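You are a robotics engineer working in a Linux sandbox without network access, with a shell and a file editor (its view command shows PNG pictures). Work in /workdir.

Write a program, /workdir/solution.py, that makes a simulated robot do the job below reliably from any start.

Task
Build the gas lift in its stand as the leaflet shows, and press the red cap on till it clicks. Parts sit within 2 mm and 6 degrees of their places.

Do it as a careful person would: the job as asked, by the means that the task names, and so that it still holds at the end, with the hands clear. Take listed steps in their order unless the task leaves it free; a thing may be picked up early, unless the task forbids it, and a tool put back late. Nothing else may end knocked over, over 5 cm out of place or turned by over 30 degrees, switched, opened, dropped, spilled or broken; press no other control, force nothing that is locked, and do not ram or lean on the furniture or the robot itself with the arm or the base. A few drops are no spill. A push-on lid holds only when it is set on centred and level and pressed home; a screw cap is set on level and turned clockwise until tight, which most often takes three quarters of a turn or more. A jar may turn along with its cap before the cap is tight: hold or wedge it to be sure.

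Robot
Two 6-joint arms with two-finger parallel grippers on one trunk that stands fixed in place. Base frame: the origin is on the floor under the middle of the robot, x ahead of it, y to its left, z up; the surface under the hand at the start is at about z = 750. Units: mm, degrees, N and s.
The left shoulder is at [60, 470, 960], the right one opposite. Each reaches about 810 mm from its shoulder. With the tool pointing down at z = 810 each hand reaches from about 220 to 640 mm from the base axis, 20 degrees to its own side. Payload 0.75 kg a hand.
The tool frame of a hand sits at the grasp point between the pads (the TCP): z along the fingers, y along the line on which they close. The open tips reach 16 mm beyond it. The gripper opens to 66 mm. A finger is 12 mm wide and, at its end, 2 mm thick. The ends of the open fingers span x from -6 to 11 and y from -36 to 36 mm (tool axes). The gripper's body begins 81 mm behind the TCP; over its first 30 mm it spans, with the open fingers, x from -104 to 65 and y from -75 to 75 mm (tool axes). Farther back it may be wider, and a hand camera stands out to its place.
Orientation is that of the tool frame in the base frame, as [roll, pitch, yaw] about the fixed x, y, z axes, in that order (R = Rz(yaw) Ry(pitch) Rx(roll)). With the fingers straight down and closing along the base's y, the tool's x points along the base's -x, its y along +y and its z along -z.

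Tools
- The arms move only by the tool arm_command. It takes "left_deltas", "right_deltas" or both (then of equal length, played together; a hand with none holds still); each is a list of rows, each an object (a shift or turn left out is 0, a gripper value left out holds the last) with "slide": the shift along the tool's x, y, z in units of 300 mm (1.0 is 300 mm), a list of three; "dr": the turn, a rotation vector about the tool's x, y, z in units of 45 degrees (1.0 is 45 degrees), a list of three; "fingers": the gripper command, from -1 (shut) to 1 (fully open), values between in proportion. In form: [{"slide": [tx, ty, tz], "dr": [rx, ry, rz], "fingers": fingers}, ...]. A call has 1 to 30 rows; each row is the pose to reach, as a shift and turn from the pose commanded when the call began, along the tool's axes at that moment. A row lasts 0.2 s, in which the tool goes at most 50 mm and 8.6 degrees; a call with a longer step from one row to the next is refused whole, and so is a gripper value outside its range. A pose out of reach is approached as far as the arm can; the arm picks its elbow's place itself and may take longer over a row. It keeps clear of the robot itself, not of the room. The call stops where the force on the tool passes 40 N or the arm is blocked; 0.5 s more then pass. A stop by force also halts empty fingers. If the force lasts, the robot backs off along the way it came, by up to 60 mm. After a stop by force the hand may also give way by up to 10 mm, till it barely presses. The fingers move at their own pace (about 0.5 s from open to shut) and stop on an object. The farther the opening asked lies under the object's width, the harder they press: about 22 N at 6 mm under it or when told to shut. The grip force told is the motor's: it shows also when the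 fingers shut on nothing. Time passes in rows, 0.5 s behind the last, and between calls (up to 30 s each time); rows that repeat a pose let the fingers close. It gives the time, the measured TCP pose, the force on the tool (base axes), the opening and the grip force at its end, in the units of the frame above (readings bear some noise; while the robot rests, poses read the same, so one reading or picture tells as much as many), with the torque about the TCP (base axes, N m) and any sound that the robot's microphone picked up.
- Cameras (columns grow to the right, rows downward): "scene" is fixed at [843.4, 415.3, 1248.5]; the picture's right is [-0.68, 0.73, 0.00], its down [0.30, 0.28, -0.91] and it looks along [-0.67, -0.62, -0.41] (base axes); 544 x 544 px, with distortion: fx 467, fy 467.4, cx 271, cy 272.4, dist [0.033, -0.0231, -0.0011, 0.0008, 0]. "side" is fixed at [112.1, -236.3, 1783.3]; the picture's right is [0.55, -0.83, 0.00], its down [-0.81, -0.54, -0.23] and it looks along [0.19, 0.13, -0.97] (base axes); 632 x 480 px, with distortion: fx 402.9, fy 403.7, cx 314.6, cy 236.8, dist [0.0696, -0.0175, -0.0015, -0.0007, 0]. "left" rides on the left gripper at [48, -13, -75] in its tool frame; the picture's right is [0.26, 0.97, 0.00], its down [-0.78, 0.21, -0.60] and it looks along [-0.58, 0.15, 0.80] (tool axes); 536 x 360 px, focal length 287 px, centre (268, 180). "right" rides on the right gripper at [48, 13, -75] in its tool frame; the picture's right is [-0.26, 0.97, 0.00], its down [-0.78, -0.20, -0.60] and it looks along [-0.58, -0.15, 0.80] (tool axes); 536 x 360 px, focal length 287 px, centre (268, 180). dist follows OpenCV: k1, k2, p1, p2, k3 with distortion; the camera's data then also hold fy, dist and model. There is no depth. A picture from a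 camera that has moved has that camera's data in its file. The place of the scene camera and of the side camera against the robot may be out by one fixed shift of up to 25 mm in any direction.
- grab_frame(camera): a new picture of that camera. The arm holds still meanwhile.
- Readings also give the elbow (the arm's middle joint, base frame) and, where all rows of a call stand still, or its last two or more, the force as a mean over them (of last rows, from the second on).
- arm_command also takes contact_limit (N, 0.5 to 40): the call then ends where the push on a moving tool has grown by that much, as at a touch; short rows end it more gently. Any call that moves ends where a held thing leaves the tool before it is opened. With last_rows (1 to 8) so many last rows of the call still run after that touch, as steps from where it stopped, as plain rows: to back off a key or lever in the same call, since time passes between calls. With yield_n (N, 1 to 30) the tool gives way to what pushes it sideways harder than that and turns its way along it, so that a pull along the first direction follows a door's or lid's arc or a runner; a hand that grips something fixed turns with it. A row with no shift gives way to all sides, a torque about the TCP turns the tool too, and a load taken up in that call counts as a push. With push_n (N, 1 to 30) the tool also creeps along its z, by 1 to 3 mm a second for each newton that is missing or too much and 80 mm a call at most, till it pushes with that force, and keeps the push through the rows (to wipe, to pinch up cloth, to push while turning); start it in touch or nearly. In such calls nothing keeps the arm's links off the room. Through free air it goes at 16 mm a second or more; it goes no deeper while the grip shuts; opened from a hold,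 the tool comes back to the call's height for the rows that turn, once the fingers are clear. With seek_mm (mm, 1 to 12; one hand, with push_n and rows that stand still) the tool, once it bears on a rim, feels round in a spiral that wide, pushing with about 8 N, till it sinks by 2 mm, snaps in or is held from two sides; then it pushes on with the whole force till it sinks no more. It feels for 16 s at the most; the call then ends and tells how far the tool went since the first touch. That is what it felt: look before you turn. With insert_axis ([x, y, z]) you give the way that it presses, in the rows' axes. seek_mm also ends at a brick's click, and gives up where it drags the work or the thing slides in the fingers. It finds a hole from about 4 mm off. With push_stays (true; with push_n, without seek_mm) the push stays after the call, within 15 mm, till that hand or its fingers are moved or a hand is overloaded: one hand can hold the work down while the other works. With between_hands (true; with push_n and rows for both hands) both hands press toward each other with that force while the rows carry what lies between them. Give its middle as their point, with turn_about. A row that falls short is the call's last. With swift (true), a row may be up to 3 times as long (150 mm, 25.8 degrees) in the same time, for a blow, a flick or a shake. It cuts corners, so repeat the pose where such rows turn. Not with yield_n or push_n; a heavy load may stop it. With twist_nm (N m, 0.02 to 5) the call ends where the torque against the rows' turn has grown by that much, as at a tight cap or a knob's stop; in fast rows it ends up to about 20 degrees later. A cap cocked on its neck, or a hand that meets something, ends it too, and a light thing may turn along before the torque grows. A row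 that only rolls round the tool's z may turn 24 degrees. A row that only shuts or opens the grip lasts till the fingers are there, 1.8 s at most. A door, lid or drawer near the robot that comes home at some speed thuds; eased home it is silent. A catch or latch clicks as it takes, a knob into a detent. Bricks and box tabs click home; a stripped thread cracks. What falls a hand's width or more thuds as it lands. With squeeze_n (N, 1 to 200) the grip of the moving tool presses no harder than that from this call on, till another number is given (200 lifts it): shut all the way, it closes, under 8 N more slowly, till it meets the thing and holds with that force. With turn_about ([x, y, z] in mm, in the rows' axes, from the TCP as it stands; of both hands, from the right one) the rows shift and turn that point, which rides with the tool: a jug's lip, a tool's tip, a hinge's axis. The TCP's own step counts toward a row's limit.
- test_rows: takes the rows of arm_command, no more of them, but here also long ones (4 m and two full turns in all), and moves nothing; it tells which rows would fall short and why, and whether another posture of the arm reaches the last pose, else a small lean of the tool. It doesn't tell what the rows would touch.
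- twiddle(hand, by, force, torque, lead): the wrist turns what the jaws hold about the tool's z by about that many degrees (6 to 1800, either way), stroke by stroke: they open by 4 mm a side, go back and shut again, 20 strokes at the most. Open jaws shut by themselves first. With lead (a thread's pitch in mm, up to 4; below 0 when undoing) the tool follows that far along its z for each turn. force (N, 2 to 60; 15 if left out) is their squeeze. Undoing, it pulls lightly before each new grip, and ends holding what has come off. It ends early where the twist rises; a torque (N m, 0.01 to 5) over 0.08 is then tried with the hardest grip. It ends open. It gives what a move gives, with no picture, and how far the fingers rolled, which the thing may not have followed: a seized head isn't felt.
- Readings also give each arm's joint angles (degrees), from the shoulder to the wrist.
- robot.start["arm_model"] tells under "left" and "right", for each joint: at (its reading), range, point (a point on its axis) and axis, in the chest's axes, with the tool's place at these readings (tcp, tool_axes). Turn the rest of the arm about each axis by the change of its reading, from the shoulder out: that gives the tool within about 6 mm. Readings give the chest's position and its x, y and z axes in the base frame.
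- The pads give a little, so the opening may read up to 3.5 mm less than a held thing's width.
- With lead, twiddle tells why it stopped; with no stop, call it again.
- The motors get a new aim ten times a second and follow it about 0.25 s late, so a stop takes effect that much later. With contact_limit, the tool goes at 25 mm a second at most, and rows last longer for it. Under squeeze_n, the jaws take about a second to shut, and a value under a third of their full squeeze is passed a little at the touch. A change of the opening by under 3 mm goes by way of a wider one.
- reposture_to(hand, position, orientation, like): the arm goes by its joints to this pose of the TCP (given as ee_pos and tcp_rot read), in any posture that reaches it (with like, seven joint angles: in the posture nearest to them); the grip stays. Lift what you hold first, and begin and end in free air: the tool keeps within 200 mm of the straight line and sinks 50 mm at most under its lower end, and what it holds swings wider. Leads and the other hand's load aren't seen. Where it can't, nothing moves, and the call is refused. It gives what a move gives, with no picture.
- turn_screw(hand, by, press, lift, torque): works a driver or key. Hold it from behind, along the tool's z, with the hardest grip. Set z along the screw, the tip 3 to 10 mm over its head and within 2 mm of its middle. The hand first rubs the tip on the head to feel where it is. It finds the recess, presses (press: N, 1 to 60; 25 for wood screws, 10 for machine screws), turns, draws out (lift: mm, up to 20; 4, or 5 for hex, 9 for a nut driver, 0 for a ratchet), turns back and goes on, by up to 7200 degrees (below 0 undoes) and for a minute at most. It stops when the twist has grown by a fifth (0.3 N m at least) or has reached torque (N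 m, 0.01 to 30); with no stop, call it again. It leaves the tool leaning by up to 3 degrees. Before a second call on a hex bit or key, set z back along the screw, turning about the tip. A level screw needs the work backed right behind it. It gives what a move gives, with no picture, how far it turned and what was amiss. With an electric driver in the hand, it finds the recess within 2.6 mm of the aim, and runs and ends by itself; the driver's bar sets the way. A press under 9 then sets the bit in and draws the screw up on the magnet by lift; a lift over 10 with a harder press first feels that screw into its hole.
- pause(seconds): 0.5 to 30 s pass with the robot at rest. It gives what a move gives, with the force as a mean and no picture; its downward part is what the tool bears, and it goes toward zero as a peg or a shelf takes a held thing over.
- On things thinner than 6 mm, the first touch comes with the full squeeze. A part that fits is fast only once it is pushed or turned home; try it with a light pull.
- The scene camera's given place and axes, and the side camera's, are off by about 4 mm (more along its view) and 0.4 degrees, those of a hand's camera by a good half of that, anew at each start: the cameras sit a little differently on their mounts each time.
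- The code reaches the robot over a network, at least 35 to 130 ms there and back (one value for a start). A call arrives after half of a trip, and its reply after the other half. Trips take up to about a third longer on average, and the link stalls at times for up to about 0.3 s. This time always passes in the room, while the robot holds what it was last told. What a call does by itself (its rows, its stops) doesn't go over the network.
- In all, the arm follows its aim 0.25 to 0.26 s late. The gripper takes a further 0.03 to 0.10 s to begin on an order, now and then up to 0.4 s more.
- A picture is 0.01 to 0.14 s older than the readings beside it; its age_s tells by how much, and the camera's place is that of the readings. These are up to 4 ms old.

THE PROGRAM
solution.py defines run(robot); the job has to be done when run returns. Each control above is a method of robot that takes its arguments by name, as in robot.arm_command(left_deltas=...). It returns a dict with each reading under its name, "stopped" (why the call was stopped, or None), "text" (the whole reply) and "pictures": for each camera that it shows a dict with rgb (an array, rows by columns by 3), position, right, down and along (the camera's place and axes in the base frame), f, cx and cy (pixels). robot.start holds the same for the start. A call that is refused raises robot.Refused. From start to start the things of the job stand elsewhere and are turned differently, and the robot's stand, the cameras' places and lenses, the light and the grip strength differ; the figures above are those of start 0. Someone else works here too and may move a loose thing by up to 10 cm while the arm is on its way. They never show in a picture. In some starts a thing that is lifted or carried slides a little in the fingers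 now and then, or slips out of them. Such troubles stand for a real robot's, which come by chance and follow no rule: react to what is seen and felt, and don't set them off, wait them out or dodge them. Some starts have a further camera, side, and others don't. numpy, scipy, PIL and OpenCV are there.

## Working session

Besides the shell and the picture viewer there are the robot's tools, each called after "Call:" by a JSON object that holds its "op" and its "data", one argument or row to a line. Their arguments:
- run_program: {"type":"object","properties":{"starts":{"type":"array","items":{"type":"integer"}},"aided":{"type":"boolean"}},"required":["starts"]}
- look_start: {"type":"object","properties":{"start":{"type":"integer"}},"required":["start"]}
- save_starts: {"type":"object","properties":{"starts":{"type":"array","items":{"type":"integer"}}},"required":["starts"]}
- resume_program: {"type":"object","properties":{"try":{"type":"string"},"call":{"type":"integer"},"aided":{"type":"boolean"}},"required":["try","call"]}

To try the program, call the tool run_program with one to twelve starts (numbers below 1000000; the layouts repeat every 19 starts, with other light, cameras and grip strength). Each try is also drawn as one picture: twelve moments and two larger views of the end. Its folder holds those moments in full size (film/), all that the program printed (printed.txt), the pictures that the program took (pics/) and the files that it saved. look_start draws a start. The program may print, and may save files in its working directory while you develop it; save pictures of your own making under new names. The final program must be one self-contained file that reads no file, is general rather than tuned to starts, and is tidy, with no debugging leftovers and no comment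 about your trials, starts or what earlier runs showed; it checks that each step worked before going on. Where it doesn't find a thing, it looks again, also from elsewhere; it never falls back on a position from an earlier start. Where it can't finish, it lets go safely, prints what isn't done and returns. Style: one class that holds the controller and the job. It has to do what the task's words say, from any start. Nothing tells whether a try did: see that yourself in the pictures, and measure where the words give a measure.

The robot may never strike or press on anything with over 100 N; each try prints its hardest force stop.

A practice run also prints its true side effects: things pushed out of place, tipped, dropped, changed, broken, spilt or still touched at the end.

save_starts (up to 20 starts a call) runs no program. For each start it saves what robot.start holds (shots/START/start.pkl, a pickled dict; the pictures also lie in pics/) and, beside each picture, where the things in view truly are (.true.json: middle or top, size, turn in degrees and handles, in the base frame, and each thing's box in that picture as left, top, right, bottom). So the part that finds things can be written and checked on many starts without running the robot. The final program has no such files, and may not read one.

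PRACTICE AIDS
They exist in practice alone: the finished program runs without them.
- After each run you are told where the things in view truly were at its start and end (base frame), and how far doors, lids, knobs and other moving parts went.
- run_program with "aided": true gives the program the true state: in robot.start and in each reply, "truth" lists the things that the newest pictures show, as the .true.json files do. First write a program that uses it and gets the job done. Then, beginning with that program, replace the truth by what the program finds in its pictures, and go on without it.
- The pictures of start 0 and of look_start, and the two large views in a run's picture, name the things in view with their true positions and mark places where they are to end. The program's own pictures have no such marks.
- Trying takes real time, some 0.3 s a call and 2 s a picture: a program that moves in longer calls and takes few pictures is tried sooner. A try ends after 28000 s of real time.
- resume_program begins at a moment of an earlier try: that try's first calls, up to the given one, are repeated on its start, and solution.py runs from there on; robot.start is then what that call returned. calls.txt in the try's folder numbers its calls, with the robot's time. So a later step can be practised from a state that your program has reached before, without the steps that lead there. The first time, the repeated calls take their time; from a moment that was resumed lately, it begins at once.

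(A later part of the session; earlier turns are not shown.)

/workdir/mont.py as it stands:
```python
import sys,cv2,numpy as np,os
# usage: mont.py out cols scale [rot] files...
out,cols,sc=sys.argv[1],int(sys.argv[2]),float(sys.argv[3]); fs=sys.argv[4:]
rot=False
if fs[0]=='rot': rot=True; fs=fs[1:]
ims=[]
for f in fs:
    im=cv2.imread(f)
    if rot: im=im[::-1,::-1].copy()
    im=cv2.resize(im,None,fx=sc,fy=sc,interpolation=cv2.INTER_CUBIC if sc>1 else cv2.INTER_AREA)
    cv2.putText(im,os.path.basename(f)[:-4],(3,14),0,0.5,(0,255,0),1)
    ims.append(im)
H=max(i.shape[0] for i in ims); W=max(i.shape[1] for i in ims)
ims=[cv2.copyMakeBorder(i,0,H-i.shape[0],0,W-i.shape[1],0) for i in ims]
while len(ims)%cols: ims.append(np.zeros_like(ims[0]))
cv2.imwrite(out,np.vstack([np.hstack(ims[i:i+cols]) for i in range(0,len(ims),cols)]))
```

View /workdir/my/a.png

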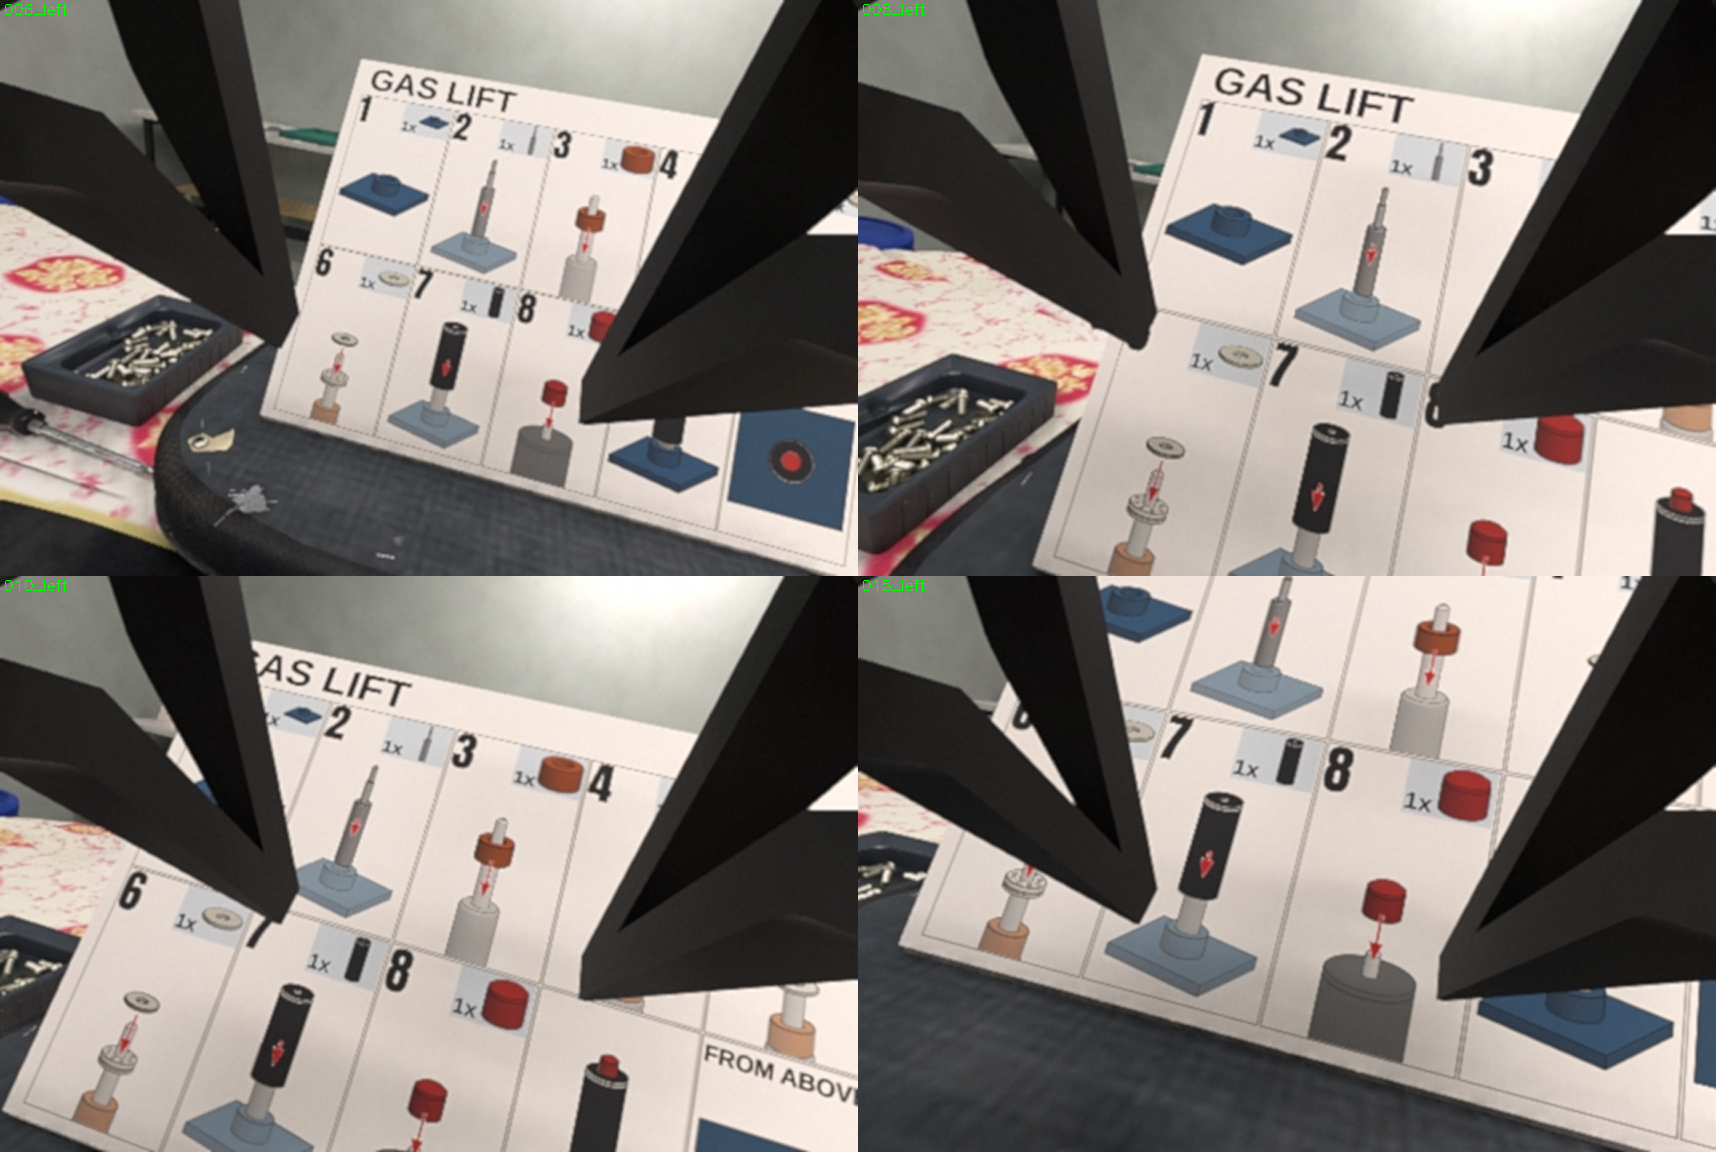

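View /workdir/my/b.png

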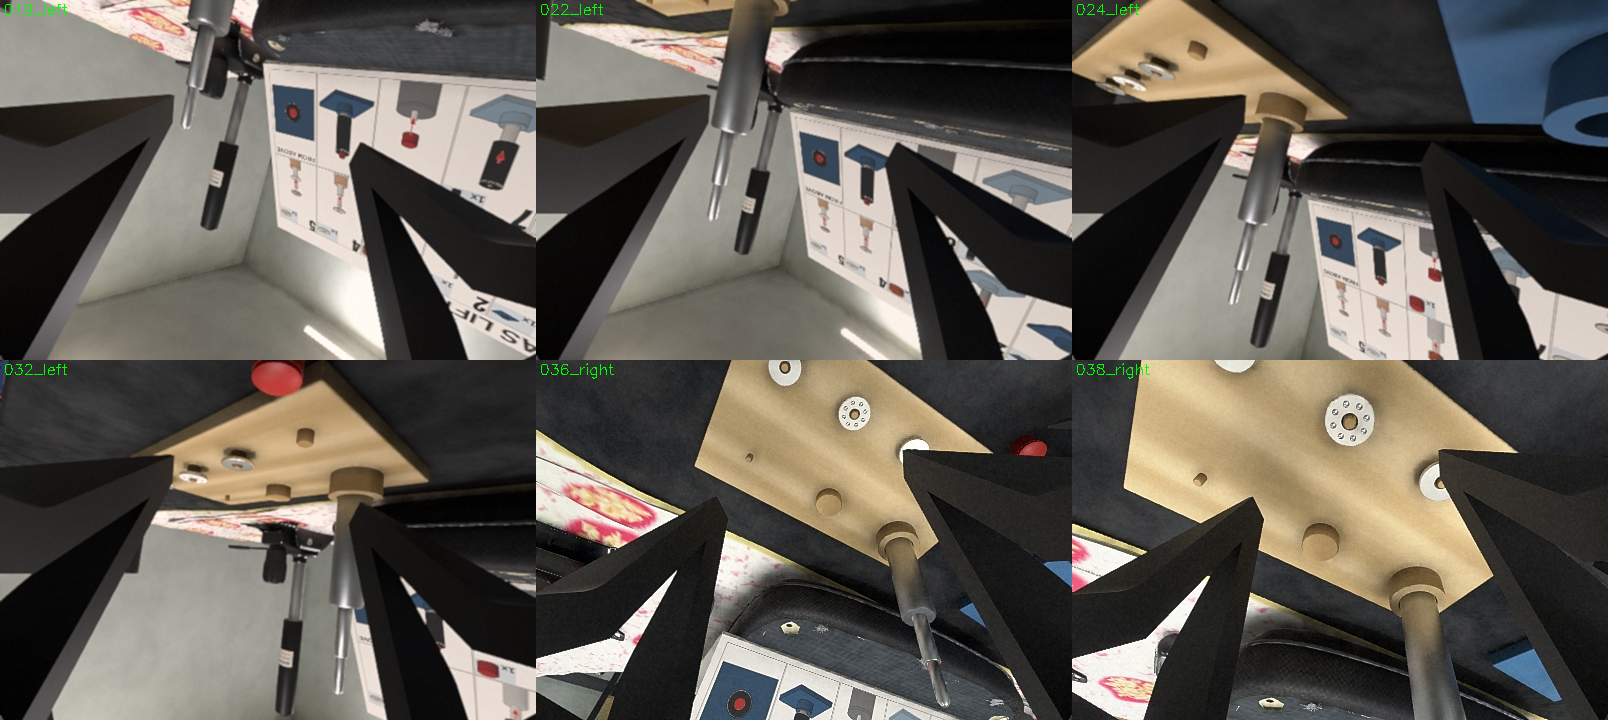

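```bash
cd /workdir; mkdir -p dev; cat > dev/kin.py <<'E'
import numpy as np, pickle, time, cv2
from scipy.spatial.transform import Rotation as Rot
SHOULDER={'left':np.array([60.,470,960]),'right':np.array([60.,-470,960])}
UPPER,BEND,FORE,HAND=305.85,11.227,300.0,199.7
LO=np.array([-175,-104,2,-175,-105,-175.]); HI=np.array([175,70,178,175,126,175.])
T0=np.array([[0,0,1.],[0,1,0],[-1,0,0]])
def rx(a):
    c,s=np.cos(np.radians(a)),np.sin(np.radians(a)); return np.array([[1,0,0],[0,c,-s],[0,s,c]])
def ry(a):
    c,s=np.cos(np.radians(a)),np.sin(np.radians(a)); return np.array([[c,0,s],[0,1,0],[-s,0,c]])
def rz(a):
    c,s=np.cos(np.radians(a)),np.sin(np.radians(a)); return np.array([[c,-s,0],[s,c,0],[0,0,1]])
def R_of(rpy): return rz(rpy[2])@ry(rpy[1])@rx(rpy[0])
def rotvec(R): return Rot.from_matrix(R).as_rotvec(degrees=True)
def rotm(w): return Rot.from_rotvec(w,degrees=True).as_matrix()
def tool(yaw,tilt,roll=0): return rz(yaw)@ry(-tilt)@np.diag([-1.,1,-1])@rz(roll)
def joints(r,h):
    q=np.array(r[h+'_joint angles'],float)[[0,1,3,4,5,6]]
    return q*([-1,1,1,-1,1,-1] if h=='left' else 1)
def fk(h,q):
    A=rz(q[0]); e=SHOULDER[h]+A@ry(q[1]+BEND)@[0,0,UPPER]
    B=A@ry(q[1]+q[2]-90); w=e+B[:,0]*FORE
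    R=B@rx(q[3])@ry(q[4])@rx(q[5])@T0
    return w+R[:,2]*HAND,R
def ik_all(h,p,R):
    w=np.asarray(p)-R[:,2]*HAND-SHOULDER[h]; r=np.hypot(w[0],w[1]); d=np.linalg.norm(w)
    if d>UPPER+FORE-1 or d<60: return []
    a=np.degrees(np.arccos((UPPER**2+d*d-FORE**2)/(2*UPPER*d))); b=np.degrees(np.arccos((FORE**2+d*d-UPPER**2)/(2*FORE*d)))
    el=np.degrees(np.arctan2(w[2],r)); q0=np.degrees(np.arctan2(w[1],w[0]))
    q1=90-el-a-BEND; q2=(b-el)+90-q1
    M=(rz(q0)@ry(b-el)).T@R@T0.T
    out=[]
    for s in(1,-1):
        q4=s*np.degrees(np.arccos(np.clip(M[0,0],-1,1)))
        q3=np.degrees(np.arctan2(s*M[1,0],-s*M[2,0])); q5=np.degrees(np.arctan2(s*M[0,1],s*M[0,2]))
        q=np.array([q0,q1,q2,q3,q4,q5])
        if np.all(q>LO+2) and np.all(q<HI-2): out.append(q)
    return out
def ik(h,p,R,near=None):
    s=ik_all(h,p,R)
    if not s: return None
    return min(s,key=lambda q:abs(q[3]) if near is None else np.abs(q-near).sum())
class Ctl:
    def __init__(s,robot):
        s.robot=robot; s.r=robot.start; s.log=[]
        s.cmd={h:(np.array(s.r[h+'_ee_pos']),R_of(s.r[h+'_tcp_rot'])) for h in SHOULDER}
        s.qc={h:joints(s.r,h) for h in SHOULDER}
    def rows(s,h,poses,fingers=None,**kw):
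        p0,R0=s.cmd[h]
        rows=[{'slide':[float(x) for x in R0.T@(p-p0)/300],'dr':[float(x) for x in rotvec(R0.T@R)/45]} for p,R in poses]
        if fingers is not None:
            for r in rows: r['fingers']=fingers/33-1
        s.r=s.robot.arm_command(**{h+'_deltas':rows},**kw); s.cmd[h]=poses[-1]
        s.log.append(dict(kind='move',h=h,cmd=s.cmd[h],qc=s.qc[h].copy(),r=s.r))
        if s.r['stopped']: print('STOP',s.r['stopped'])
        return s.r
    def qrows(s,h,qs,**kw):
        for i in range(0,len(qs),30):
            s.qc[h]=np.array(qs[i:i+30][-1],float); s.rows(h,[fk(h,q) for q in qs[i:i+30]],**kw)
        return s.r
    def goq(s,h,q,hold=1,**kw):
        q0=s.qc[h]; n=1
        while True:
            qs=[q0+(q-q0)*i/n for i in range(n+1)]; P=[fk(h,x) for x in qs]
            if all(np.linalg.norm(a[0]-b[0])<40 and np.linalg.norm(rotvec(a[1].T@b[1]))<8 for a,b in zip(P,P[1:])) and np.abs(q-q0).max()/n<12: break
            n+=1
        return s.qrows(h,qs[1:]+[q]*hold,**kw)
    def go(s,h,p,R,**kw):
        q=ik(h,p,R)
        if q is None: print('no ik',h,p); return None
        return s.goq(h,q,**kw)
    def pic(s,c):
        r=s.robot.grab_frame(camera=c); s.log.append(dict(kind='pic',h=c,pic=r['pictures'][c],r=s.r,truth=r.get('truth'),qc={k:v.copy() for k,v in s.qc.items()})); return r['pictures'][c]
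    def save(s): pickle.dump(s.log,open('log.pkl','wb'))
E
cd dev; python3 -c "
from kin import *
for s in range(19):
    d=pickle.load(open(f'../shots/{s}/start.pkl','rb'))
    for h in SHOULDER:
        q=np.array(d['arm_model'][h]['at'])[[0,1,3,4,5,6]]*([-1,1,1,-1,1,-1] if h=='left' else 1); p,R=fk(h,q)
        c=d['pictures'][h]; Rr=R_of(d[h+'_tcp_rot'])
        print(s,h,np.round(p-d[h+'_ee_pos'],1),np.round(rotvec(R@Rr.T),2),np.round(np.abs(ik(h,p,R)-q).max(),3), np.round(R.T@(c['position']-p),1), np.round(R.T@c['along'],3),np.round(R.T@c['right'],3),c['f'],c['cx'],c['cy'],c.get('dist'))
" | head -24
```

```text
0 left [-0.2 -0.2  0.1] [-0.03  0.01 -0.09] 0.0 [ 47.7 -12.2 -74.3] [-0.577  0.155  0.802] [ 0.258  0.966 -0.002] 287.2 268.0 180.0 None
0 right [-0.1  0.1  0.2] [-0.03  0.07  0.07] 0.0 [ 47.   12.8 -74.3] [-0.577 -0.151  0.802] [-0.255  0.967 -0.002] 287.2 268.0 180.0 None
1 left [-0.1  0.   0.1] [-0.03  0.07 -0.07] 0.0 [ 48.  -12.9 -74.3] [-0.577  0.152  0.803] [0.256 0.967 0.001] 287.2 268.0 180.0 None
1 right [-0.  -0.1 -0. ] [0.02 0.02 0.07] 0.0 [ 47.9  13.  -74.5] [-0.576 -0.154  0.803] [-0.257  0.966  0.001] 287.2 268.0 180.0 None
2 left [-0.3 -0.  -0.1] [ 0.01  0.02 -0.  ] 0.0 [ 48.1 -13.  -74.2] [-0.577  0.153  0.802] [0.257 0.966 0.   ] 287.2 268.0 180.0 None
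2 right [0.1 0.3 0. ] [0.02 0.05 0.03] 0.0 [ 48.2  12.9 -74.1] [-0.577 -0.153  0.802] [-0.257  0.967  0.   ] 287.2 268.0 180.0 None
3 left [-0.1  0.1 -0. ] [-0.04  0.08 -0.01] 0.0 [ 46.9 -12.8 -74.1] [-0.578  0.154  0.801] [0.257 0.966 0.   ] 287.2 268.0 180.0 None
3 right [-0.2 -0.   0. ] [0.05 0.05 0.03] 0.0 [ 47.6  11.9 -74.2] [-0.579 -0.152  0.801] [-0.256  0.967 -0.001] 287.2 268.0 180.0 None
4 left [-0.2 -0.   0.1] [ 0.04  0.02 -0.08] 0.0 [ 48.2 -13.2 -74.1] [-0.578  0.154  0.801] [ 0.257  0.966 -0.   ] 287.2 268.0 180.0 None
4 right [-0.1  0.  -0.2] [-0.01  0.09  0.02] 0.0 [ 48.3  12.7 -74.3] [-0.578 -0.153  0.802] [-0.257  0.967 -0.001] 287.2 268.0 180.0 None
5 left [-0.1 -0.   0.1] [ 0.04  0.02 -0.06] 0.0 [ 48.4 -12.9 -74.3] [-0.577  0.153  0.802] [0.258 0.966 0.001] 287.2 268.0 180.0 None
5 right [-0.1  0.   0.3] [0.03 0.03 0.1 ] 0.0 [ 47.8  13.2 -74.2] [-0.577 -0.154  0.802] [-0.256  0.967  0.001] 287.2 268.0 180.0 None
6 left [-0.1  0.   0.1] [-0.02  0.04 -0.05] 0.0 [ 47.7 -12.2 -74. ] [-0.576  0.154  0.803] [ 0.257  0.966 -0.001] 287.2 268.0 180.0 None
6 right [-0.2 -0.1  0.1] [-0.    0.05  0.  ] 0.0 [ 47.1  12.9 -74.3] [-0.576 -0.153  0.803] [-0.256  0.967  0.   ] 287.2 268.0 180.0 None
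7 left [0.  0.2 0.2] [ 0.01  0.05 -0.02] 0.0 [ 47.3 -13.1 -74.2] [-0.577  0.152  0.803] [0.256 0.967 0.001] 287.2 268.0 180.0 None
7 right [-0.1  0.1  0. ] [-0.01  0.05  0.03] 0.0 [ 48.   12.  -74.5] [-0.576 -0.154  0.803] [-0.257  0.966  0.001] 287.2 268.0 180.0 None
8 left [-0.   0.   0.1] [0.04 0.03 0.01] 0.0 [ 48.2 -12.8 -74.2] [-0.578  0.153  0.802] [0.256 0.967 0.   ] 287.2 268.0 180.0 None
8 right [0.1 0.1 0.1] [0.02 0.01 0.04] 0.0 [ 48.1  12.8 -74.3] [-0.577 -0.153  0.802] [-0.257  0.966 -0.   ] 287.2 268.0 180.0 None
9 left [ 0. -0.  0.] [-0.05  0.    0.01] 0.0 [ 47.1 -12.7 -74.3] [-0.577  0.154  0.802] [ 0.257  0.966 -0.001] 287.2 268.0 180.0 None
9 right [0.2 0.  0. ] [0.04 0.01 0.08] 0.0 [ 47.5  12.1 -74.7] [-0.577 -0.152  0.802] [-0.256  0.967 -0.001] 287.2 268.0 180.0 None
10 left [0.1 0.1 0.1] [ 0.02  0.09 -0.06] 0.0 [ 47.8 -12.3 -74.3] [-0.577  0.152  0.802] [0.255 0.967 0.001] 287.2 268.0 180.0 None
10 right [ 0.  -0.1 -0.1] [0.04 0.03 0.1 ] 0.0 [ 47.4  13.2 -74.3] [-0.577 -0.155  0.802] [-0.258  0.966  0.001] 287.2 268.0 180.0 None
11 left [-0.2  0.   0.2] [-0.03  0.01 -0.07] 0.0 [ 47.7 -12.3 -74.1] [-0.578  0.154  0.802] [ 0.257  0.967 -0.001] 287.2 268.0 180.0 None
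11 right [ 0.2 -0.1 -0.1] [-0.05  0.08  0.01] 0.0 [ 47.2  12.7 -74.4] [-0.577 -0.153  0.802] [-0.257  0.966 -0.001] 287.2 268.0 180.0 None
```

Call:
{"op": "save_starts", "data": {
  "starts": [19,20,21,22,23,38,39,1000,1001,5002,77777,999999]
}}

```text
shots/19: start.pkl, pics/000_scene.true.json, pics/000_right.true.json, pics/000_left.true.json, pics/000_side.true.json
shots/20: start.pkl, pics/000_scene.true.json, pics/000_right.true.json, pics/000_left.true.json, pics/000_side.true.json
shots/21: start.pkl, pics/000_scene.true.json, pics/000_right.true.json, pics/000_left.true.json, pics/000_side.true.json
shots/22: start.pkl, pics/000_scene.true.json, pics/000_right.true.json, pics/000_left.true.json, pics/000_side.true.json
shots/23: start.pkl, pics/000_scene.true.json, pics/000_right.true.json, pics/000_left.true.json, pics/000_side.true.json
shots/38: start.pkl, pics/000_scene.true.json, pics/000_right.true.json, pics/000_left.true.json, pics/000_side.true.json
shots/39: start.pkl, pics/000_scene.true.json, pics/000_right.true.json, pics/000_left.true.json, pics/000_side.true.json
shots/1000: start.pkl, pics/000_scene.true.json, pics/000_right.true.json, pics/000_left.true.json, pics/000_side.true.json
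shots/1001: start.pkl, pics/000_scene.true.json, pics/000_right.true.json, pics/000_left.true.json, pics/000_side.true.json
shots/5002: start.pkl, pics/000_scene.true.json, pics/000_right.true.json, pics/000_left.true.json, pics/000_side.true.json
shots/77777: start.pkl, pics/000_scene.true.json, pics/000_right.true.json, pics/000_left.true.json, pics/000_side.true.json
shots/999999: start.pkl, pics/000_scene.true.json, pics/000_right.true.json, pics/000_left.true.json, pics/000_side.true.json
```

```bash
cd /workdir; python3 -c "
import pickle,json,glob
for s in [0,19,38,1,20,39,2,21,3,22,4,23,1000,1001,5002,77777,999999]:
    d=pickle.load(open(f'shots/{s}/start.pkl','rb'))
    th={}
    for f in glob.glob(f'shots/{s}/pics/*.true.json'):
        for t in json.load(open(f))['things']: th[t['name']]=t
    print(s,s%19,list(d['pictures']),d['pictures']['scene']['position'],d['left_ee_pos'],[(th[n]['centre'],th[n]['tilt']) for n in('gas lift stand','outer tube','retaining cap') if n in th],d['pictures']['left']['f'])
"
cat > dev/exp2.py <<'E'
def run(robot):
    c=Ctl(robot); rng=np.random.default_rng(1)
    T={t['name']:np.array(t['centre']) for t in robot.start['truth']}
    B=T['gas lift parts board']; S=T['gas lift stand']
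    for h in SHOULDER:
        q=np.array([0,-10,90,0,90,0.])
        p,R=fk(h,q)
        c.r=robot.reposture_to(hand=h,position=list(p),orientation=list(Rot.from_matrix(R).as_euler('xyz',degrees=True)))
        c.cmd[h]=(p,R); c.qc[h]=q
        print('repost',h,np.round(joints(c.r,h)-q,1),c.r['time_s'])
    # friction: small steps per joint
    h='left'; q0=ik(h,[380,200,1000],tool(-40,20)); c.goq(h,q0)
    for j in range(6):
        out=[]
        for d in [2,1.7,1.4,1.1,.8,.5,0,-2,-1.7,-1.4,-1.1,-.8,-.5,0]:
            q=q0.copy(); q[j]+=d; c.qrows(h,[q]); out.append(round(joints(c.r,h)[j]-q0[j],2))
        print('joint',j,[float(x) for x in out],np.round(joints(c.r,h)-q0,1))
    for k in range(3):
        r=robot.pause(seconds=5); print('pause',np.round(joints(r,h)-q0,1))
    for h,C in(('left',S),('right',B)):
        n=0
        while n<36:
            tgt=C+[rng.uniform(-30,30),rng.uniform(-30,30)-(70 if h=='left' else 0),0]
            d=tgt-SHOULDER[h]; hd=np.degrees(np.arctan2(d[1],d[0]))
            R=rz(hd)@rx(rng.uniform(-12,12))@tool(0,rng.uniform(-25,25),rng.uniform(-70,70)) if n<22 else rz(hd)@rx(rng.uniform(-10,10))@tool(0,rng.uniform(25,75),(1 if n<29 else -1)*rng.uniform(130,170))
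            ray=R@np.array([-0.28,0,0.96]); p=tgt-ray*rng.uniform(240,400)-R@[48,0,-75]
            if p[2]<975 or p[0]>480: continue
            q=ik(h,p,R)
            if q is None or abs(q[4])<12 or q[2]<20 or q[1]<-45: continue
            if min(fk(h,c.qc[h]+(q-c.qc[h])*t)[0][2] for t in np.linspace(0,1,12))<965: continue
            c.goq(h,q,hold=2); c.pic(h); n+=1
            print(h,np.round(q),np.round(joints(c.r,h)-q,1))
        c.goq(h,np.array([0,-10,90,0,90,0.]))
    c.save()
E
cat dev/kin.py dev/exp2.py > solution.py
```

```text
0 0 ['scene', 'right', 'left', 'side'] [ 843.4  415.3 1248.5] [345.9, 69.5, 964.4] [([323.0, 171.0, 771.0], 0), ([205.0, -372.0, 775.0], 90), ([277.0, 21.0, 761.0], 90)] 287.2
19 0 ['scene', 'right', 'left', 'side'] [ 104.5  707.8 1121.4] [341.9, 90.1, 1032.6] [([323.0, 171.0, 771.0], 0), ([205.0, -372.0, 775.0], 90), ([277.0, 21.0, 761.0], 90)] 287.2
38 0 ['scene', 'right', 'left', 'side'] [  70.3 -883.1 1273. ] [347.4, 60.8, 1026.0] [([323.0, 171.0, 771.0], 0), ([205.0, -372.0, 775.0], 90), ([277.0, 21.0, 761.0], 90)] 287.2
1 1 ['scene', 'right', 'left', 'side'] [-219.4  507.4 1078.6] [327.9, 131.8, 1052.4] [([431.0, 173.0, 771.0], 0), ([356.0, -333.0, 813.0], 0), ([303.0, -16.0, 759.0], 0)] 287.2
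20 1 ['scene', 'right', 'left', 'side'] [ -32.8  968.5 1324. ] [268.5, 108.1, 1069.7] [([431.0, 173.0, 771.0], 0), ([356.0, -333.0, 813.0], 0), ([303.0, -16.0, 759.0], 0)] 287.2
39 1 ['scene', 'right', 'left', 'side'] [ 199.5 -823.7 1178.9] [321.1, 147.6, 1009.8] [([431.0, 173.0, 771.0], 0), ([356.0, -333.0, 813.0], 0), ([303.0, -16.0, 759.0], 0)] 287.2
2 2 ['scene', 'right', 'left', 'side'] [  27.1 1098.7 1315.8] [392.7, 228.6, 1029.8] [([298.0, 247.0, 771.0], 0), ([383.0, -130.0, 825.0], 0), ([379.0, -220.0, 759.0], 0)] 287.2
21 2 ['scene', 'right', 'left', 'side'] [  45.1  768.9 1170.8] [340.6, 243.0, 1081.0] [([298.0, 247.0, 771.0], 0), ([383.0, -130.0, 825.0], 0), ([379.0, -220.0, 759.0], 0)] 287.2
3 3 ['scene', 'right', 'left', 'side'] [   65.9 -1104.8  1336.5] [315.8, 159.5, 1039.6] [([448.0, 207.0, 771.0], 0), ([417.0, -339.0, 774.0], 90), ([391.0, 73.0, 759.0], 0)] 287.2
22 3 ['scene', 'right', 'left', 'side'] [ 283.7  736.5 1134.6] [369.2, 195.2, 1003.3] [([448.0, 207.0, 771.0], 0), ([417.0, -339.0, 774.0], 90), ([391.0, 73.0, 759.0], 0)] 287.2
4 4 ['scene', 'right', 'left', 'side'] [ 109.3 -835.8 1104.6] [350.0, 43.5, 962.8] [([448.0, 95.0, 771.0], 0), ([422.0, -81.0, 825.0], 0), ([494.0, -24.0, 761.0], 90)] 287.2
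23 4 ['scene', 'right', 'left', 'side'] [ 156.3 -832.6 1174.3] [344.9, 75.4, 963.7] [([448.0, 95.0, 771.0], 0), ([422.0, -81.0, 825.0], 0), ([494.0, -24.0, 761.0], 90)] 287.2
1000 12 ['scene', 'right', 'left', 'side'] [ 208.9 -752.6 1141.4] [308.1, 174.5, 1060.1] [([441.0, 235.0, 771.0], 0), ([484.0, -231.0, 813.0], 0), ([354.0, -131.0, 759.0], 0)] 287.2
1001 13 ['scene', 'right', 'left', 'side'] [-217.3  476.7 1085. ] [347.0, 66.5, 1007.7] [([363.0, -4.0, 771.0], 0), ([393.0, -192.0, 825.0], 0), ([408.0, -259.0, 771.0], 0)] 287.2
5002 5 ['scene', 'right', 'left', 'side'] [    4.6 -1161.1  1309.9] [278.6, 78.9, 1077.6] [([363.0, 167.0, 771.0], 0), ([482.0, -335.0, 775.0], 90), ([351.0, -285.0, 759.0], 0)] 287.2
77777 10 ['scene', 'right', 'left', 'side'] [ 233.3  644.5 1157.6] [287.2, -14.1, 963.2] [([289.0, 82.0, 771.0], 0), ([291.0, -55.0, 813.0], 0), ([207.0, -240.0, 759.0], 0)] 287.2
999999 10 ['scene', 'right', 'left', 'side'] [ 767.1 -661.5 1261.1] [351.3, -11.6, 962.7] [([289.0, 82.0, 771.0], 0), ([291.0, -55.0, 813.0], 0), ([207.0, -240.0, 759.0], 0)] 287.2
```

Call:
{"op": "run_program", "data": {
  "starts": [1,20,12],
  "aided": true
}}

```text
start 1: the program ran to its end; ended at 361 s after 244 calls; force stops 0; side effects: none; picture: runs/005_start1/film.png
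truly, at the start (base frame, mm): gas lift stand middle [431.0, 173.0, 771.0], turned 84.0 degrees; gas cylinder middle [440.0, -50.0, 851.0], turned -90.0 degrees; rubber buffer middle [319.0, 117.0, 758.0], turned -134.0 degrees; bearing washer middle [355.0, -105.0, 771.0], turned -90.0 degrees; ball cage middle [355.0, -170.0, 772.0], turned -90.0 degrees; bearing washer middle [355.0, -235.0, 771.0], turned -90.0 degrees; outer tube middle [356.0, -333.0, 813.0], turned 31.0 degrees; retaining cap middle [303.0, -16.0, 759.0], turned 43.0 degrees; gas lift parts board middle [400.0, -140.0, 766.0], turned -90.0 degrees; screw middle [586.0, 274.0, 821.0], turned -90.0 degrees; gas lift leaflet middle [720.0, 40.0, 963.0], turned -90.0 degrees
truly, at the end (base frame, mm): gas lift stand middle [431.0, 173.0, 771.0], turned 84.0 degrees; gas cylinder middle [440.0, -50.0, 851.0], turned -90.0 degrees; rubber buffer middle [319.0, 117.0, 758.0], turned -134.0 degrees; bearing washer middle [355.0, -105.0, 771.0], turned -90.0 degrees; ball cage middle [355.0, -170.0, 772.0], turned -90.0 degrees; bearing washer middle [355.0, -235.0, 771.0], turned -90.0 degrees; outer tube middle [356.0, -333.0, 813.0], turned 31.0 degrees; retaining cap middle [303.0, -16.0, 759.0], turned 43.0 degrees; screw middle [586.0, 274.0, 821.0], turned -90.0 degrees; gas lift column middle [796.0, -384.0, 1078.0], slid to 100.0 (shut 0.0, open 100.0); cross-head screwdriver middle [616.0, 450.0, 764.0], turned -95.0 degrees; tension knob middle [714.0, -389.0, 846.0], turned to 720.0 degrees (shut 0.0, open 2160.0)
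truly, parts that move: gas lift column slides from 0 (shut) to 100 (open) mm: 100 at the start, 100 to 100 on the way, 100 at the end; tension knob turns from 0 (shut) to 2160 (open) degrees: 720 at the start, 720 to 720 on the way, 720 at the end; rocking housing turns from 0 (shut) to 12 (open) degrees: -0 at the start, -0 to -0 on the way, -0 at the end
 12.] [-0.3  0.3  1.8 -0.1 -0.7 -0.4]
right [63. 13. 73. -9. 96. 57.] [-0.4  1.3  1.4  0.5 -0.5 -0.4]
right [ 37.  27.  63.   1.  97. -59.] [ 0.   0.6  1.1 -0.2 -0.1  0.2]
right [ 31.  25.  63.   9. 102. -43.] [ 0.4  1.8  0.3 -0.1 -0.  -0.2]
right [52.  7. 89. -4. 82. 20.] [-0.2  1.2  0.5  0.3 -0.1 -0.4]
right [ 33. -13. 121.  15.  54. -27.] [ 0.5  0.8  0.4 -0.4  0.2  0.8]
right [ 31. -11. 111.  11.  64. -68.] [ 0.5  0.1  1.3  0.  -0.1  0.6]
right [40. 29. 65.  6. 96. 29.] [-0.4  0.3  1.3 -0.  -0.2 -0.3]
right [ 40.  26.  58.   8. 102.  25.] [ 0.   1.6  0.9 -0.2  0.3  0.1]
right [ 29.  -6. 103.   9.  75. -61.] [ 0.7  1.   0.4 -0.3 -0.1  0.6]
right [37.  9. 94.  8. 70. 36.] [-0.   0.3  1.1 -0.   0.2 -0.2]
right [ 26. -13. 113.  15.  70. -38.] [ 0.3  1.2  0.2 -0.1 -0.1  0.1]
right [ 20.   7.  88.  13.  80. -82.] [ 0.3  0.5  0.8 -0.2  0.   0.4]
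right [ 57.  24.  58. -11. 101.  25.] [ 0.   0.5  1.   0.2 -0.1 -0.4]
right [ 44. -12. 108.   6.  71.  25.] [ 0.1  1.2  0.2 -0.   0.1 -0.3]
right [ 41.  29.  53.  -0. 110. -34.] [ 0.4  0.5  1.3  0.  -0.3  0.2]
right [ 56.  28.  47.  -5. 114.  18.] [ 0.1  1.2  0.1  0.1  0.4 -0.4]
right [ 37.   2. 100.   5.  70. -50.] [ 0.2  1.6 -0.4 -0.2  0.8  0.2]
right [ 38.  34.  48.  11. 104.  30.] [-0.1  0.6  0.9 -0.1  0.  -0.3]
right [ 51.  -6. 115. -11.  57.  31.] [-0.   1.1  0.3  0.2  0.1  0.1]
right [ 24. -24. 125.  16.  59. -14.] [ 0.6  0.5  0.2 -0.3  0.2  0.6]
right [46.  5. 94.  3. 75. 73.] [-0.1  0.4  1.1  0.1 -0.2 -0.2]
right [  69.  -36.  147.  -48.   33. -154.] [-0.2  0.5  0.2  0.  -0.1  0.4]
right [ 38. -24. 142.  34.  18. 131.] [ 0.3  0.1  1.1 -0.3  0.1  0.5]
right [  61.  -26.  129.  -22.   43. -169.] [-0.4  0.8  1.2 -0.  -0.4  0.5]
right [  59.  -35.  150.  -36.   21. -161.] [ 1.1  0.6 -0.2  0.   0.8  0.6]
right [ 44. -11. 115.   4.  50. 165.] [ 0.3  0.1  1.1  0.2  0.1 -0.6]
right [ 60. -11. 110. 164. -57.  -3.] [-0.1  0.8  1.1  0.2 -0.2  0.2]
right [ 34. -26. 130.  24.  37. 128.] [ 0.8  0.9  0.2 -0.1 -0.5  0. ]
right [  25.  -16.  126. -150.  -40.   -5.] [ 0.2  0.4  0.9  0.2 -0.2 -0.1]
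right [ 22. -34. 152.  61.  24. 135.] [ 0.   0.7  0.2  0.1 -0.  -0.9]
right [ 18. -32. 141.  36.  40. 165.] [-0.2  0.2  1.4  0.7 -0.1 -1.3]
right [  44.  -35.  144.   -5.   28. -157.] [ 0.1  0.4  0.2 -0.7  0.3  0.9]
right [  39.  -28.  135.    1.   38. -140.] [ 0.5 -0.1  1.3 -0.3 -0.  -0.1]
right [  45.  -18.  126.   -5.   38. -148.] [-0.3 -0.1  1.2  0.4  0.1 -0.2]
right [  50.  -11.  117.  -15.   47. -142.] [0.1 0.  1.1 0.  0.2 0.4]

start 20: the program ran to its end; ended at 371 s after 244 calls; force stops 0; side effects: none; picture: runs/005_start20/film.png
truly, at the start (base frame, mm): gas lift stand middle [431.0, 173.0, 771.0], turned 84.0 degrees; gas cylinder middle [440.0, -50.0, 851.0], turned -90.0 degrees; rubber buffer middle [319.0, 117.0, 758.0], turned -134.0 degrees; bearing washer middle [355.0, -105.0, 771.0], turned -90.0 degrees; ball cage middle [355.0, -170.0, 772.0], turned -90.0 degrees; bearing washer middle [355.0, -235.0, 771.0], turned -90.0 degrees; outer tube middle [356.0, -333.0, 813.0], turned 31.0 degrees; retaining cap middle [303.0, -16.0, 759.0], turned 43.0 degrees; gas lift parts board middle [400.0, -140.0, 766.0], turned -90.0 degrees; gas lift leaflet middle [720.0, 40.0, 963.0], turned -90.0 degrees; flat screwdriver middle [768.0, -192.0, 764.0], turned 6.0 degrees; tension knob middle [714.0, -389.0, 846.0], turned to 720.0 degrees (shut 0.0, open 2160.0); screw middle [586.0, 274.0, 821.0], turned -90.0 degrees
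truly, at the end (base frame, mm): gas lift stand middle [431.0, 173.0, 771.0], turned 84.0 degrees; gas cylinder middle [440.0, -50.0, 851.0], turned -90.0 degrees; rubber buffer middle [319.0, 117.0, 758.0], turned -134.0 degrees; bearing washer middle [355.0, -105.0, 771.0], turned -90.0 degrees; ball cage middle [355.0, -170.0, 772.0], turned -90.0 degrees; bearing washer middle [355.0, -235.0, 771.0], turned -90.0 degrees; outer tube middle [356.0, -333.0, 813.0], turned 31.0 degrees; retaining cap middle [303.0, -16.0, 759.0], turned 43.0 degrees; screw middle [586.0, 274.0, 821.0], turned -90.0 degrees; gas lift column middle [796.0, -384.0, 1078.0], slid to 100.0 (shut 0.0, open 100.0); cross-head screwdriver middle [616.0, 450.0, 764.0], turned -95.0 degrees; tension knob middle [714.0, -389.0, 846.0], turned to 720.0 degrees (shut 0.0, open 2160.0)
truly, parts that move: tension knob turns from 0 (shut) to 2160 (open) degrees: 720 at the start, 720 to 720 on the way, 720 at the end; gas lift column slides from 0 (shut) to 100 (open) mm: 100 at the start, 100 to 100 on the way, 100 at the end; rocking housing turns from 0 (shut) to 12 (open) degrees: -0 at the start, -0 to -0 on the way, -0 at the end
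[-0.1  0.3  0.9 -0.2  0.2 -0.2]
right [63. 13. 73. -9. 96. 57.] [-0.1  1.4  1.1  0.3 -0.3 -0.4]
right [ 37.  27.  63.   1.  97. -59.] [ 0.1  0.5  1.1 -0.3 -0.   0.6]
right [ 31.  25.  63.   9. 102. -43.] [ 0.3  1.6  0.5 -0.2  0.1 -0.3]
right [52.  7. 89. -4. 82. 20.] [ 0.   1.4  0.2  0.1  0.2 -0.2]
right [ 33. -13. 121.  15.  54. -27.] [ 0.1  1.1  0.1 -0.1  0.2  0.1]
right [ 31. -11. 111.  11.  64. -68.] [ 0.5  0.1  1.3 -0.2 -0.2  0.6]
right [40. 29. 65.  6. 96. 29.] [-0.3  0.4  1.3 -0.1 -0.3 -0.5]
right [ 40.  26.  58.   8. 102.  25.] [ 0.3  2.2  0.4 -0.1  0.3  0.3]
right [ 29.  -6. 103.   9.  75. -61.] [ 0.3  1.1  0.2 -0.2  0.2  0.4]
right [37.  9. 94.  8. 70. 36.] [-0.3  0.4  1.1  0.1 -0.  -0.5]
right [ 26. -13. 113.  15.  70. -38.] [ 0.4  0.9  0.4 -0.2 -0.2  0.3]
right [ 20.   7.  88.  13.  80. -82.] [ 0.4  0.4  0.9 -0.1  0.   0.3]
right [ 57.  24.  58. -11. 101.  25.] [-0.1  0.6  1.1  0.3 -0.2 -0.5]
right [ 44. -12. 108.   6.  71.  25.] [ 0.7  1.   0.3 -0.4  0.2 -0. ]
right [ 41.  29.  53.  -0. 110. -34.] [ 0.2  0.2  1.5  0.2 -0.3  0.2]
right [ 56.  28.  47.  -5. 114.  18.] [-0.   0.9  1.3  0.3 -0.2 -0.5]
right [ 37.   2. 100.   5.  70. -50.] [ 0.5  1.2  0.3 -0.3  0.1  0.4]
right [ 38.  34.  48.  11. 104.  30.] [-0.2  0.3  1.5 -0.1 -0.4 -0.4]
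right [ 51.  -6. 115. -11.  57.  31.] [-0.1  1.6 -0.1  0.3  0.2 -0.1]
right [ 24. -24. 125.  16.  59. -14.] [ 0.5  0.7  0.  -0.4  0.2  0.4]
right [46.  5. 94.  3. 75. 73.] [-0.2 -0.   1.4 -0.  -0.  -0.3]
right [  69.  -36.  147.  -48.   33. -154.] [-0.1  0.4 -0.   0.4  0.5  0.2]
right [ 38. -24. 142.  34.  18. 131.] [ 0.2  0.2  1.2  0.5  0.2 -1.1]
right [  61.  -26.  129.  -22.   43. -169.] [-0.3  0.6  1.2  0.2 -0.   0. ]
right [  59.  -35.  150.  -36.   21. -161.] [ 0.3  0.4 -0.2 -0.1  0.6 -0. ]
right [ 44. -11. 115.   4.  50. 165.] [ 0.1  0.2  1.2  0.2 -0.1 -0.8]
right [ 60. -11. 110. 164. -57.  -3.] [-0.1  0.6  1.2 -0.1  0.3  0.5]
right [ 34. -26. 130.  24.  37. 128.] [-0.1  0.9  0.5  0.5 -0.3 -0.9]
right [  25.  -16.  126. -150.  -40.   -5.] [ 0.2  0.   1.2  0.2  0.2 -0.5]
right [ 22. -34. 152.  61.  24. 135.] [-0.1  0.5 -0.  -0.2 -0.  -0.7]
right [ 18. -32. 141.  36.  40. 165.] [-0.1  0.   1.1  0.7  0.3 -1.1]
right [  44.  -35.  144.   -5.   28. -157.] [-0.1  0.5  0.2 -0.   0.2  0.2]
right [  39.  -28.  135.    1.   38. -140.] [ 0.1 -0.1  1.2  0.1 -0.  -0.5]
right [  45.  -18.  126.   -5.   38. -148.] [-0.4  0.1  0.9  0.   0.4  0.1]
right [  50.  -11.  117.  -15.   47. -142.] [-0.6  0.2  0.9  0.4  0.1 -0.5]

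start 12: the program ran to its end; ended at 320 s after 241 calls; force stops 0; side effects: none; picture: runs/005_start12/film.png
truly, at the start (base frame, mm): gas lift stand middle [441.0, 235.0, 771.0], turned -134.0 degrees; gas cylinder middle [490.0, 50.0, 851.0], turned -90.0 degrees; rubber buffer middle [344.0, -33.0, 758.0], turned -61.0 degrees; bearing washer middle [405.0, -5.0, 771.0], turned -90.0 degrees; ball cage middle [405.0, -70.0, 772.0], turned -90.0 degrees; bearing washer middle [405.0, -135.0, 771.0], turned -90.0 degrees; outer tube middle [484.0, -231.0, 813.0], turned -142.0 degrees; retaining cap middle [354.0, -131.0, 759.0], turned -42.0 degrees; gas lift parts board middle [450.0, -40.0, 766.0], turned -90.0 degrees
truly, at the end (base frame, mm): gas lift stand middle [441.0, 235.0, 771.0], turned -134.0 degrees; gas cylinder middle [490.0, 50.0, 851.0], turned -90.0 degrees; rubber buffer middle [344.0, -33.0, 758.0], turned -61.0 degrees; bearing washer middle [405.0, -5.0, 771.0], turned -90.0 degrees; ball cage middle [405.0, -70.0, 772.0], turned -90.0 degrees; bearing washer middle [405.0, -135.0, 771.0], turned -90.0 degrees; outer tube middle [484.0, -231.0, 813.0], turned -142.0 degrees; retaining cap middle [354.0, -131.0, 759.0], turned -42.0 degrees; screw middle [636.0, 374.0, 821.0], turned -90.0 degrees
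truly, parts that move: tension knob turns from 0 (shut) to 2160 (open) degrees: 720 at the start, 720 to 720 on the way, 720 at the end; rocking housing turns from 0 (shut) to 12 (open) degrees: -0 at the start, -0 to -0 on the way, -0 at the end; gas lift column slides from 0 (shut) to 100 (open) mm: 100 at the start, 100 to 100 on the way, 100 at the end
0.1  0.1]
right [49.  4. 99.  3. 53. 33.] [-0.2 -0.1  0.8  0.   0.1 -0.5]
right [54. 31. 54. -4. 93. 19.] [-0.2  0.4  1.2 -0.  -0.1  0.4]
right [ 40.   6.  99.  13.  56. -22.] [ 0.4  1.5 -0.2 -0.8  0.4  1. ]
right [ 38.   9.  88.   9.  67. -63.] [ 0.2  0.4  1.2  0.2 -0.2  0. ]
right [ 36.  14.  78.   8.  79. -56.] [ 0.1  0.3  1.1 -0.2  0.  -0.3]
right [42. 31. 62.  8. 81. 39.] [-0.2  0.5  0.9 -0.  -0.1 -0.4]
right [ 35.   6.  91.  14.  71. -32.] [ 0.1  1.4  0.3 -0.3  0.3  0.3]
right [48.  8. 85.  6. 75. 26.] [-0.3  0.5  0.5  0.1  0.5 -0.5]
right [ 42.  22.  71.   4.  78. -47.] [ 0.3  0.3  1.2 -0.  -0.1  0.4]
right [ 53.  13.  91. -10.  61.  27.] [-0.2  1.8  0.1  0.3  0.2 -0.6]
right [ 33.  -5. 107.  15.  57.  -9.] [ 0.4  1.1  0.7 -0.2 -0.2  0.3]
right [49. 26. 62.  3. 85. 72.] [-0.1  0.5  1.  -0.  -0.2 -0.1]
right [ 49.  20.  75.  -7.  75. -39.] [0.3 1.8 0.  0.1 0.3 0.3]
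right [50. 21. 67.  1. 80. 28.] [-0.2  0.5  0.9 -0.   0.3 -0.1]
right [45.  7. 97.  6. 60. 15.] [ 0.3  1.9 -0.1 -0.2  0.   0.4]
right [ 37.  17.  78.  13.  71. -22.] [ 0.1  0.5  0.8 -0.2  0.2  0.3]
right [54. 12. 82. -9. 73.  3.] [-0.2  1.9 -0.3  0.2  0.2 -0.4]
right [41. 31. 60.  6. 85.  1.] [-0.1  0.4  1.1 -0.2  0.1 -0.1]
right [ 55.  38.  43. -11. 100.  19.] [-0.2 -0.4  2.9  0.3 -1.2 -0.2]
right [51. 12. 76. -3. 79.  8.] [ 0.2  1.6  0.5 -0.1  0.1  0.4]
right [ 59.   4.  92. -14.  69.  31.] [-0.3  1.4  0.4  0.4  0.2 -0.5]
right [ 53.  16.  81. -13.  72. -51.] [ 0.1  0.5  1.2  0.1 -0.3  0.1]
right [ 43.   1. 107.  18.  37. 136.] [ 0.4  1.1  0.4 -0.4  0.  -0.1]
right [ 42. -13. 125.  19.  28. 135.] [-0.   1.1  0.4 -0.   0.  -0.3]
right [ 56. -12. 126. 161. -24.   1.] [-0.2 -0.1  0.7  0.4  0.3 -0. ]
right [ 59.  -6. 116. -15.  36. 152.] [-0.4  0.3  1.2  0.6 -0.  -0.7]
right [ 56.   3. 105. -11.  40. 163.] [ 0.2  0.2  1.3  0.1 -0.2 -0.5]
right [ 58.   9.  94. -16.  51. 172.] [-0.1  0.3  0.8 -0.2  0.1  0.1]
right [ 50.   3. 109. -10.  31. 167.] [ 0.2  2.  -0.6  0.1  0.8  0.4]
right [  48.    2.  104.   -5.   44. -144.] [ 0.2  1.3  1.2 -0.1 -0.2  0.3]
right [  36.   10.   92.   10.   51. -162.] [ 0.2  0.6  0.1 -0.   0.7  0.2]
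right [  44.   -9.  122.    6.   24. -146.] [-0.5  1.3 -0.5  1.   1.  -1.6]
right [ 23. -17. 141.  75.  22. 144.] [ 0.   1.   0.2  0.8 -0.1 -1.4]
right [  34.   -1.  116. -149.  -31.    2.] [-0.4  0.3  1.1  0.2 -0.2 -0.5]
right [  37.   -6.  119.   19.   29. -167.] [-0.3  1.1  0.5 -0.2 -0.5 -0.1]
right [  42.    2.  107. -171.  -38.    1.] [-0.4  0.4  0.7  0.  -0.2 -0.4]
```

```bash
cd /workdir; head -11 runs/005_start1/printed.txt; head -11 runs/005_start20/printed.txt; grep -c STOP runs/005_*/printed.txt; ls runs/005_start1/pics/*left.png | sed -n '3p;10p;26p' > /tmp/l; ls runs/005_start1/pics/*right.png | sed -n '3p;10p;26p' >> /tmp/l; python3 mont.py my/a.png 3 1 $(cat /tmp/l)
```

```text
repost left [-0.2  1.2  0.1 -0.1  0.2 -0.3] 1.8
repost right [ 0.2  1.2  0.  -0.1  0.3  0.4] 3.8
joint 0 [2.09, 2.09, 1.89, 1.49, 1.09, 0.79, 0.29, -1.81, -1.81, -1.81, -1.31, -1.01, -0.71, -0.01] [-0.   0.5  0.8 -0.3 -0.   0.3]
joint 1 [2.06, 2.06, 2.06, 2.06, 2.06, 1.96, 1.36, -0.84, -0.84, -0.84, -0.84, -0.54, -0.44, 0.26] [-0.   0.3  0.7  0.   0.2 -0.1]
joint 2 [2.28, 2.38, 2.38, 2.08, 1.98, 1.68, 1.08, -1.02, -1.12, -1.12, -0.92, -0.72, -0.32, 0.38] [-0.   0.5  0.4  0.  -0.  -0.3]
joint 3 [1.92, 2.12, 1.52, 1.52, 0.92, 0.92, 0.12, -1.58, -1.68, -1.28, -1.28, -0.88, -0.48, -0.18] [-0.1  0.6  0.4 -0.2  0.3 -0.1]
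joint 4 [1.86, 2.06, 1.66, 1.46, 1.46, 0.96, 0.66, -1.54, -1.94, -1.34, -1.34, -0.74, -0.54, 0.06] [ 0.1  0.6  0.7 -0.1  0.1  0.1]
joint 5 [1.52, 1.52, 1.52, 1.52, 1.32, 1.32, 0.32, -1.48, -1.48, -1.48, -1.08, -1.08, -1.08, -0.58] [ 0.1  0.6  0.7  0.  -0.1 -0.6]
pause [-0.   0.6  0.9  0.1 -0.1 -0.6]
pause [-0.   0.6  0.9  0.1 -0.1 -0.6]
pause [-0.   0.5  1.   0.1 -0.2 -0.5]
repost left [-0.1  1.2  0.1 -0.1  0.2 -0. ] 2.0
repost right [0.2 1.1 0.1 0.1 0.  0.3] 3.6
joint 0 [1.69, 1.69, 1.69, 1.39, 0.89, 0.79, 0.19, -1.81, -1.81, -1.71, -1.41, -1.11, -0.81, -0.21] [-0.2  0.5  0.5 -0.2  0.6  0.1]
joint 1 [2.06, 2.06, 2.16, 2.16, 2.06, 1.96, 1.46, -0.54, -0.54, -0.54, -0.54, -0.44, -0.24, 0.26] [-0.1  0.3  0.5  0.1 -0.  -0.2]
joint 2 [1.88, 1.98, 1.98, 1.88, 1.78, 1.48, 1.08, -0.92, -0.92, -0.92, -0.92, -0.52, 0.08, 0.38] [-0.1  0.5  0.4  0.  -0.1 -0.2]
joint 3 [1.62, 1.82, 1.32, 1.32, 0.82, 0.62, 0.22, -1.78, -1.78, -1.08, -1.28, -0.58, -0.48, 0.22] [-0.1  0.6  0.6  0.2 -0.  -0.2]
joint 4 [1.56, 1.76, 1.66, 1.46, 1.26, 0.76, 0.46, -1.64, -1.74, -1.44, -1.34, -0.64, -0.64, -0.24] [-0.   0.6  0.7  0.  -0.2 -0.1]
joint 5 [1.82, 1.92, 1.42, 1.12, 1.12, 1.12, 0.32, -1.58, -1.58, -1.58, -0.98, -0.98, -0.68, -0.58] [-0.   0.6  0.6  0.2  0.3 -0.6]
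pause [-0.   0.6  0.7  0.2  0.2 -0.6]
pause [-0.   0.6  0.7  0.2  0.2 -0.6]
pause [-0.   0.6  0.7  0.2  0.2 -0.5]
runs/005_start1/printed.txt:0
runs/005_start12/printed.txt:0
runs/005_start20/printed.txt:0
```

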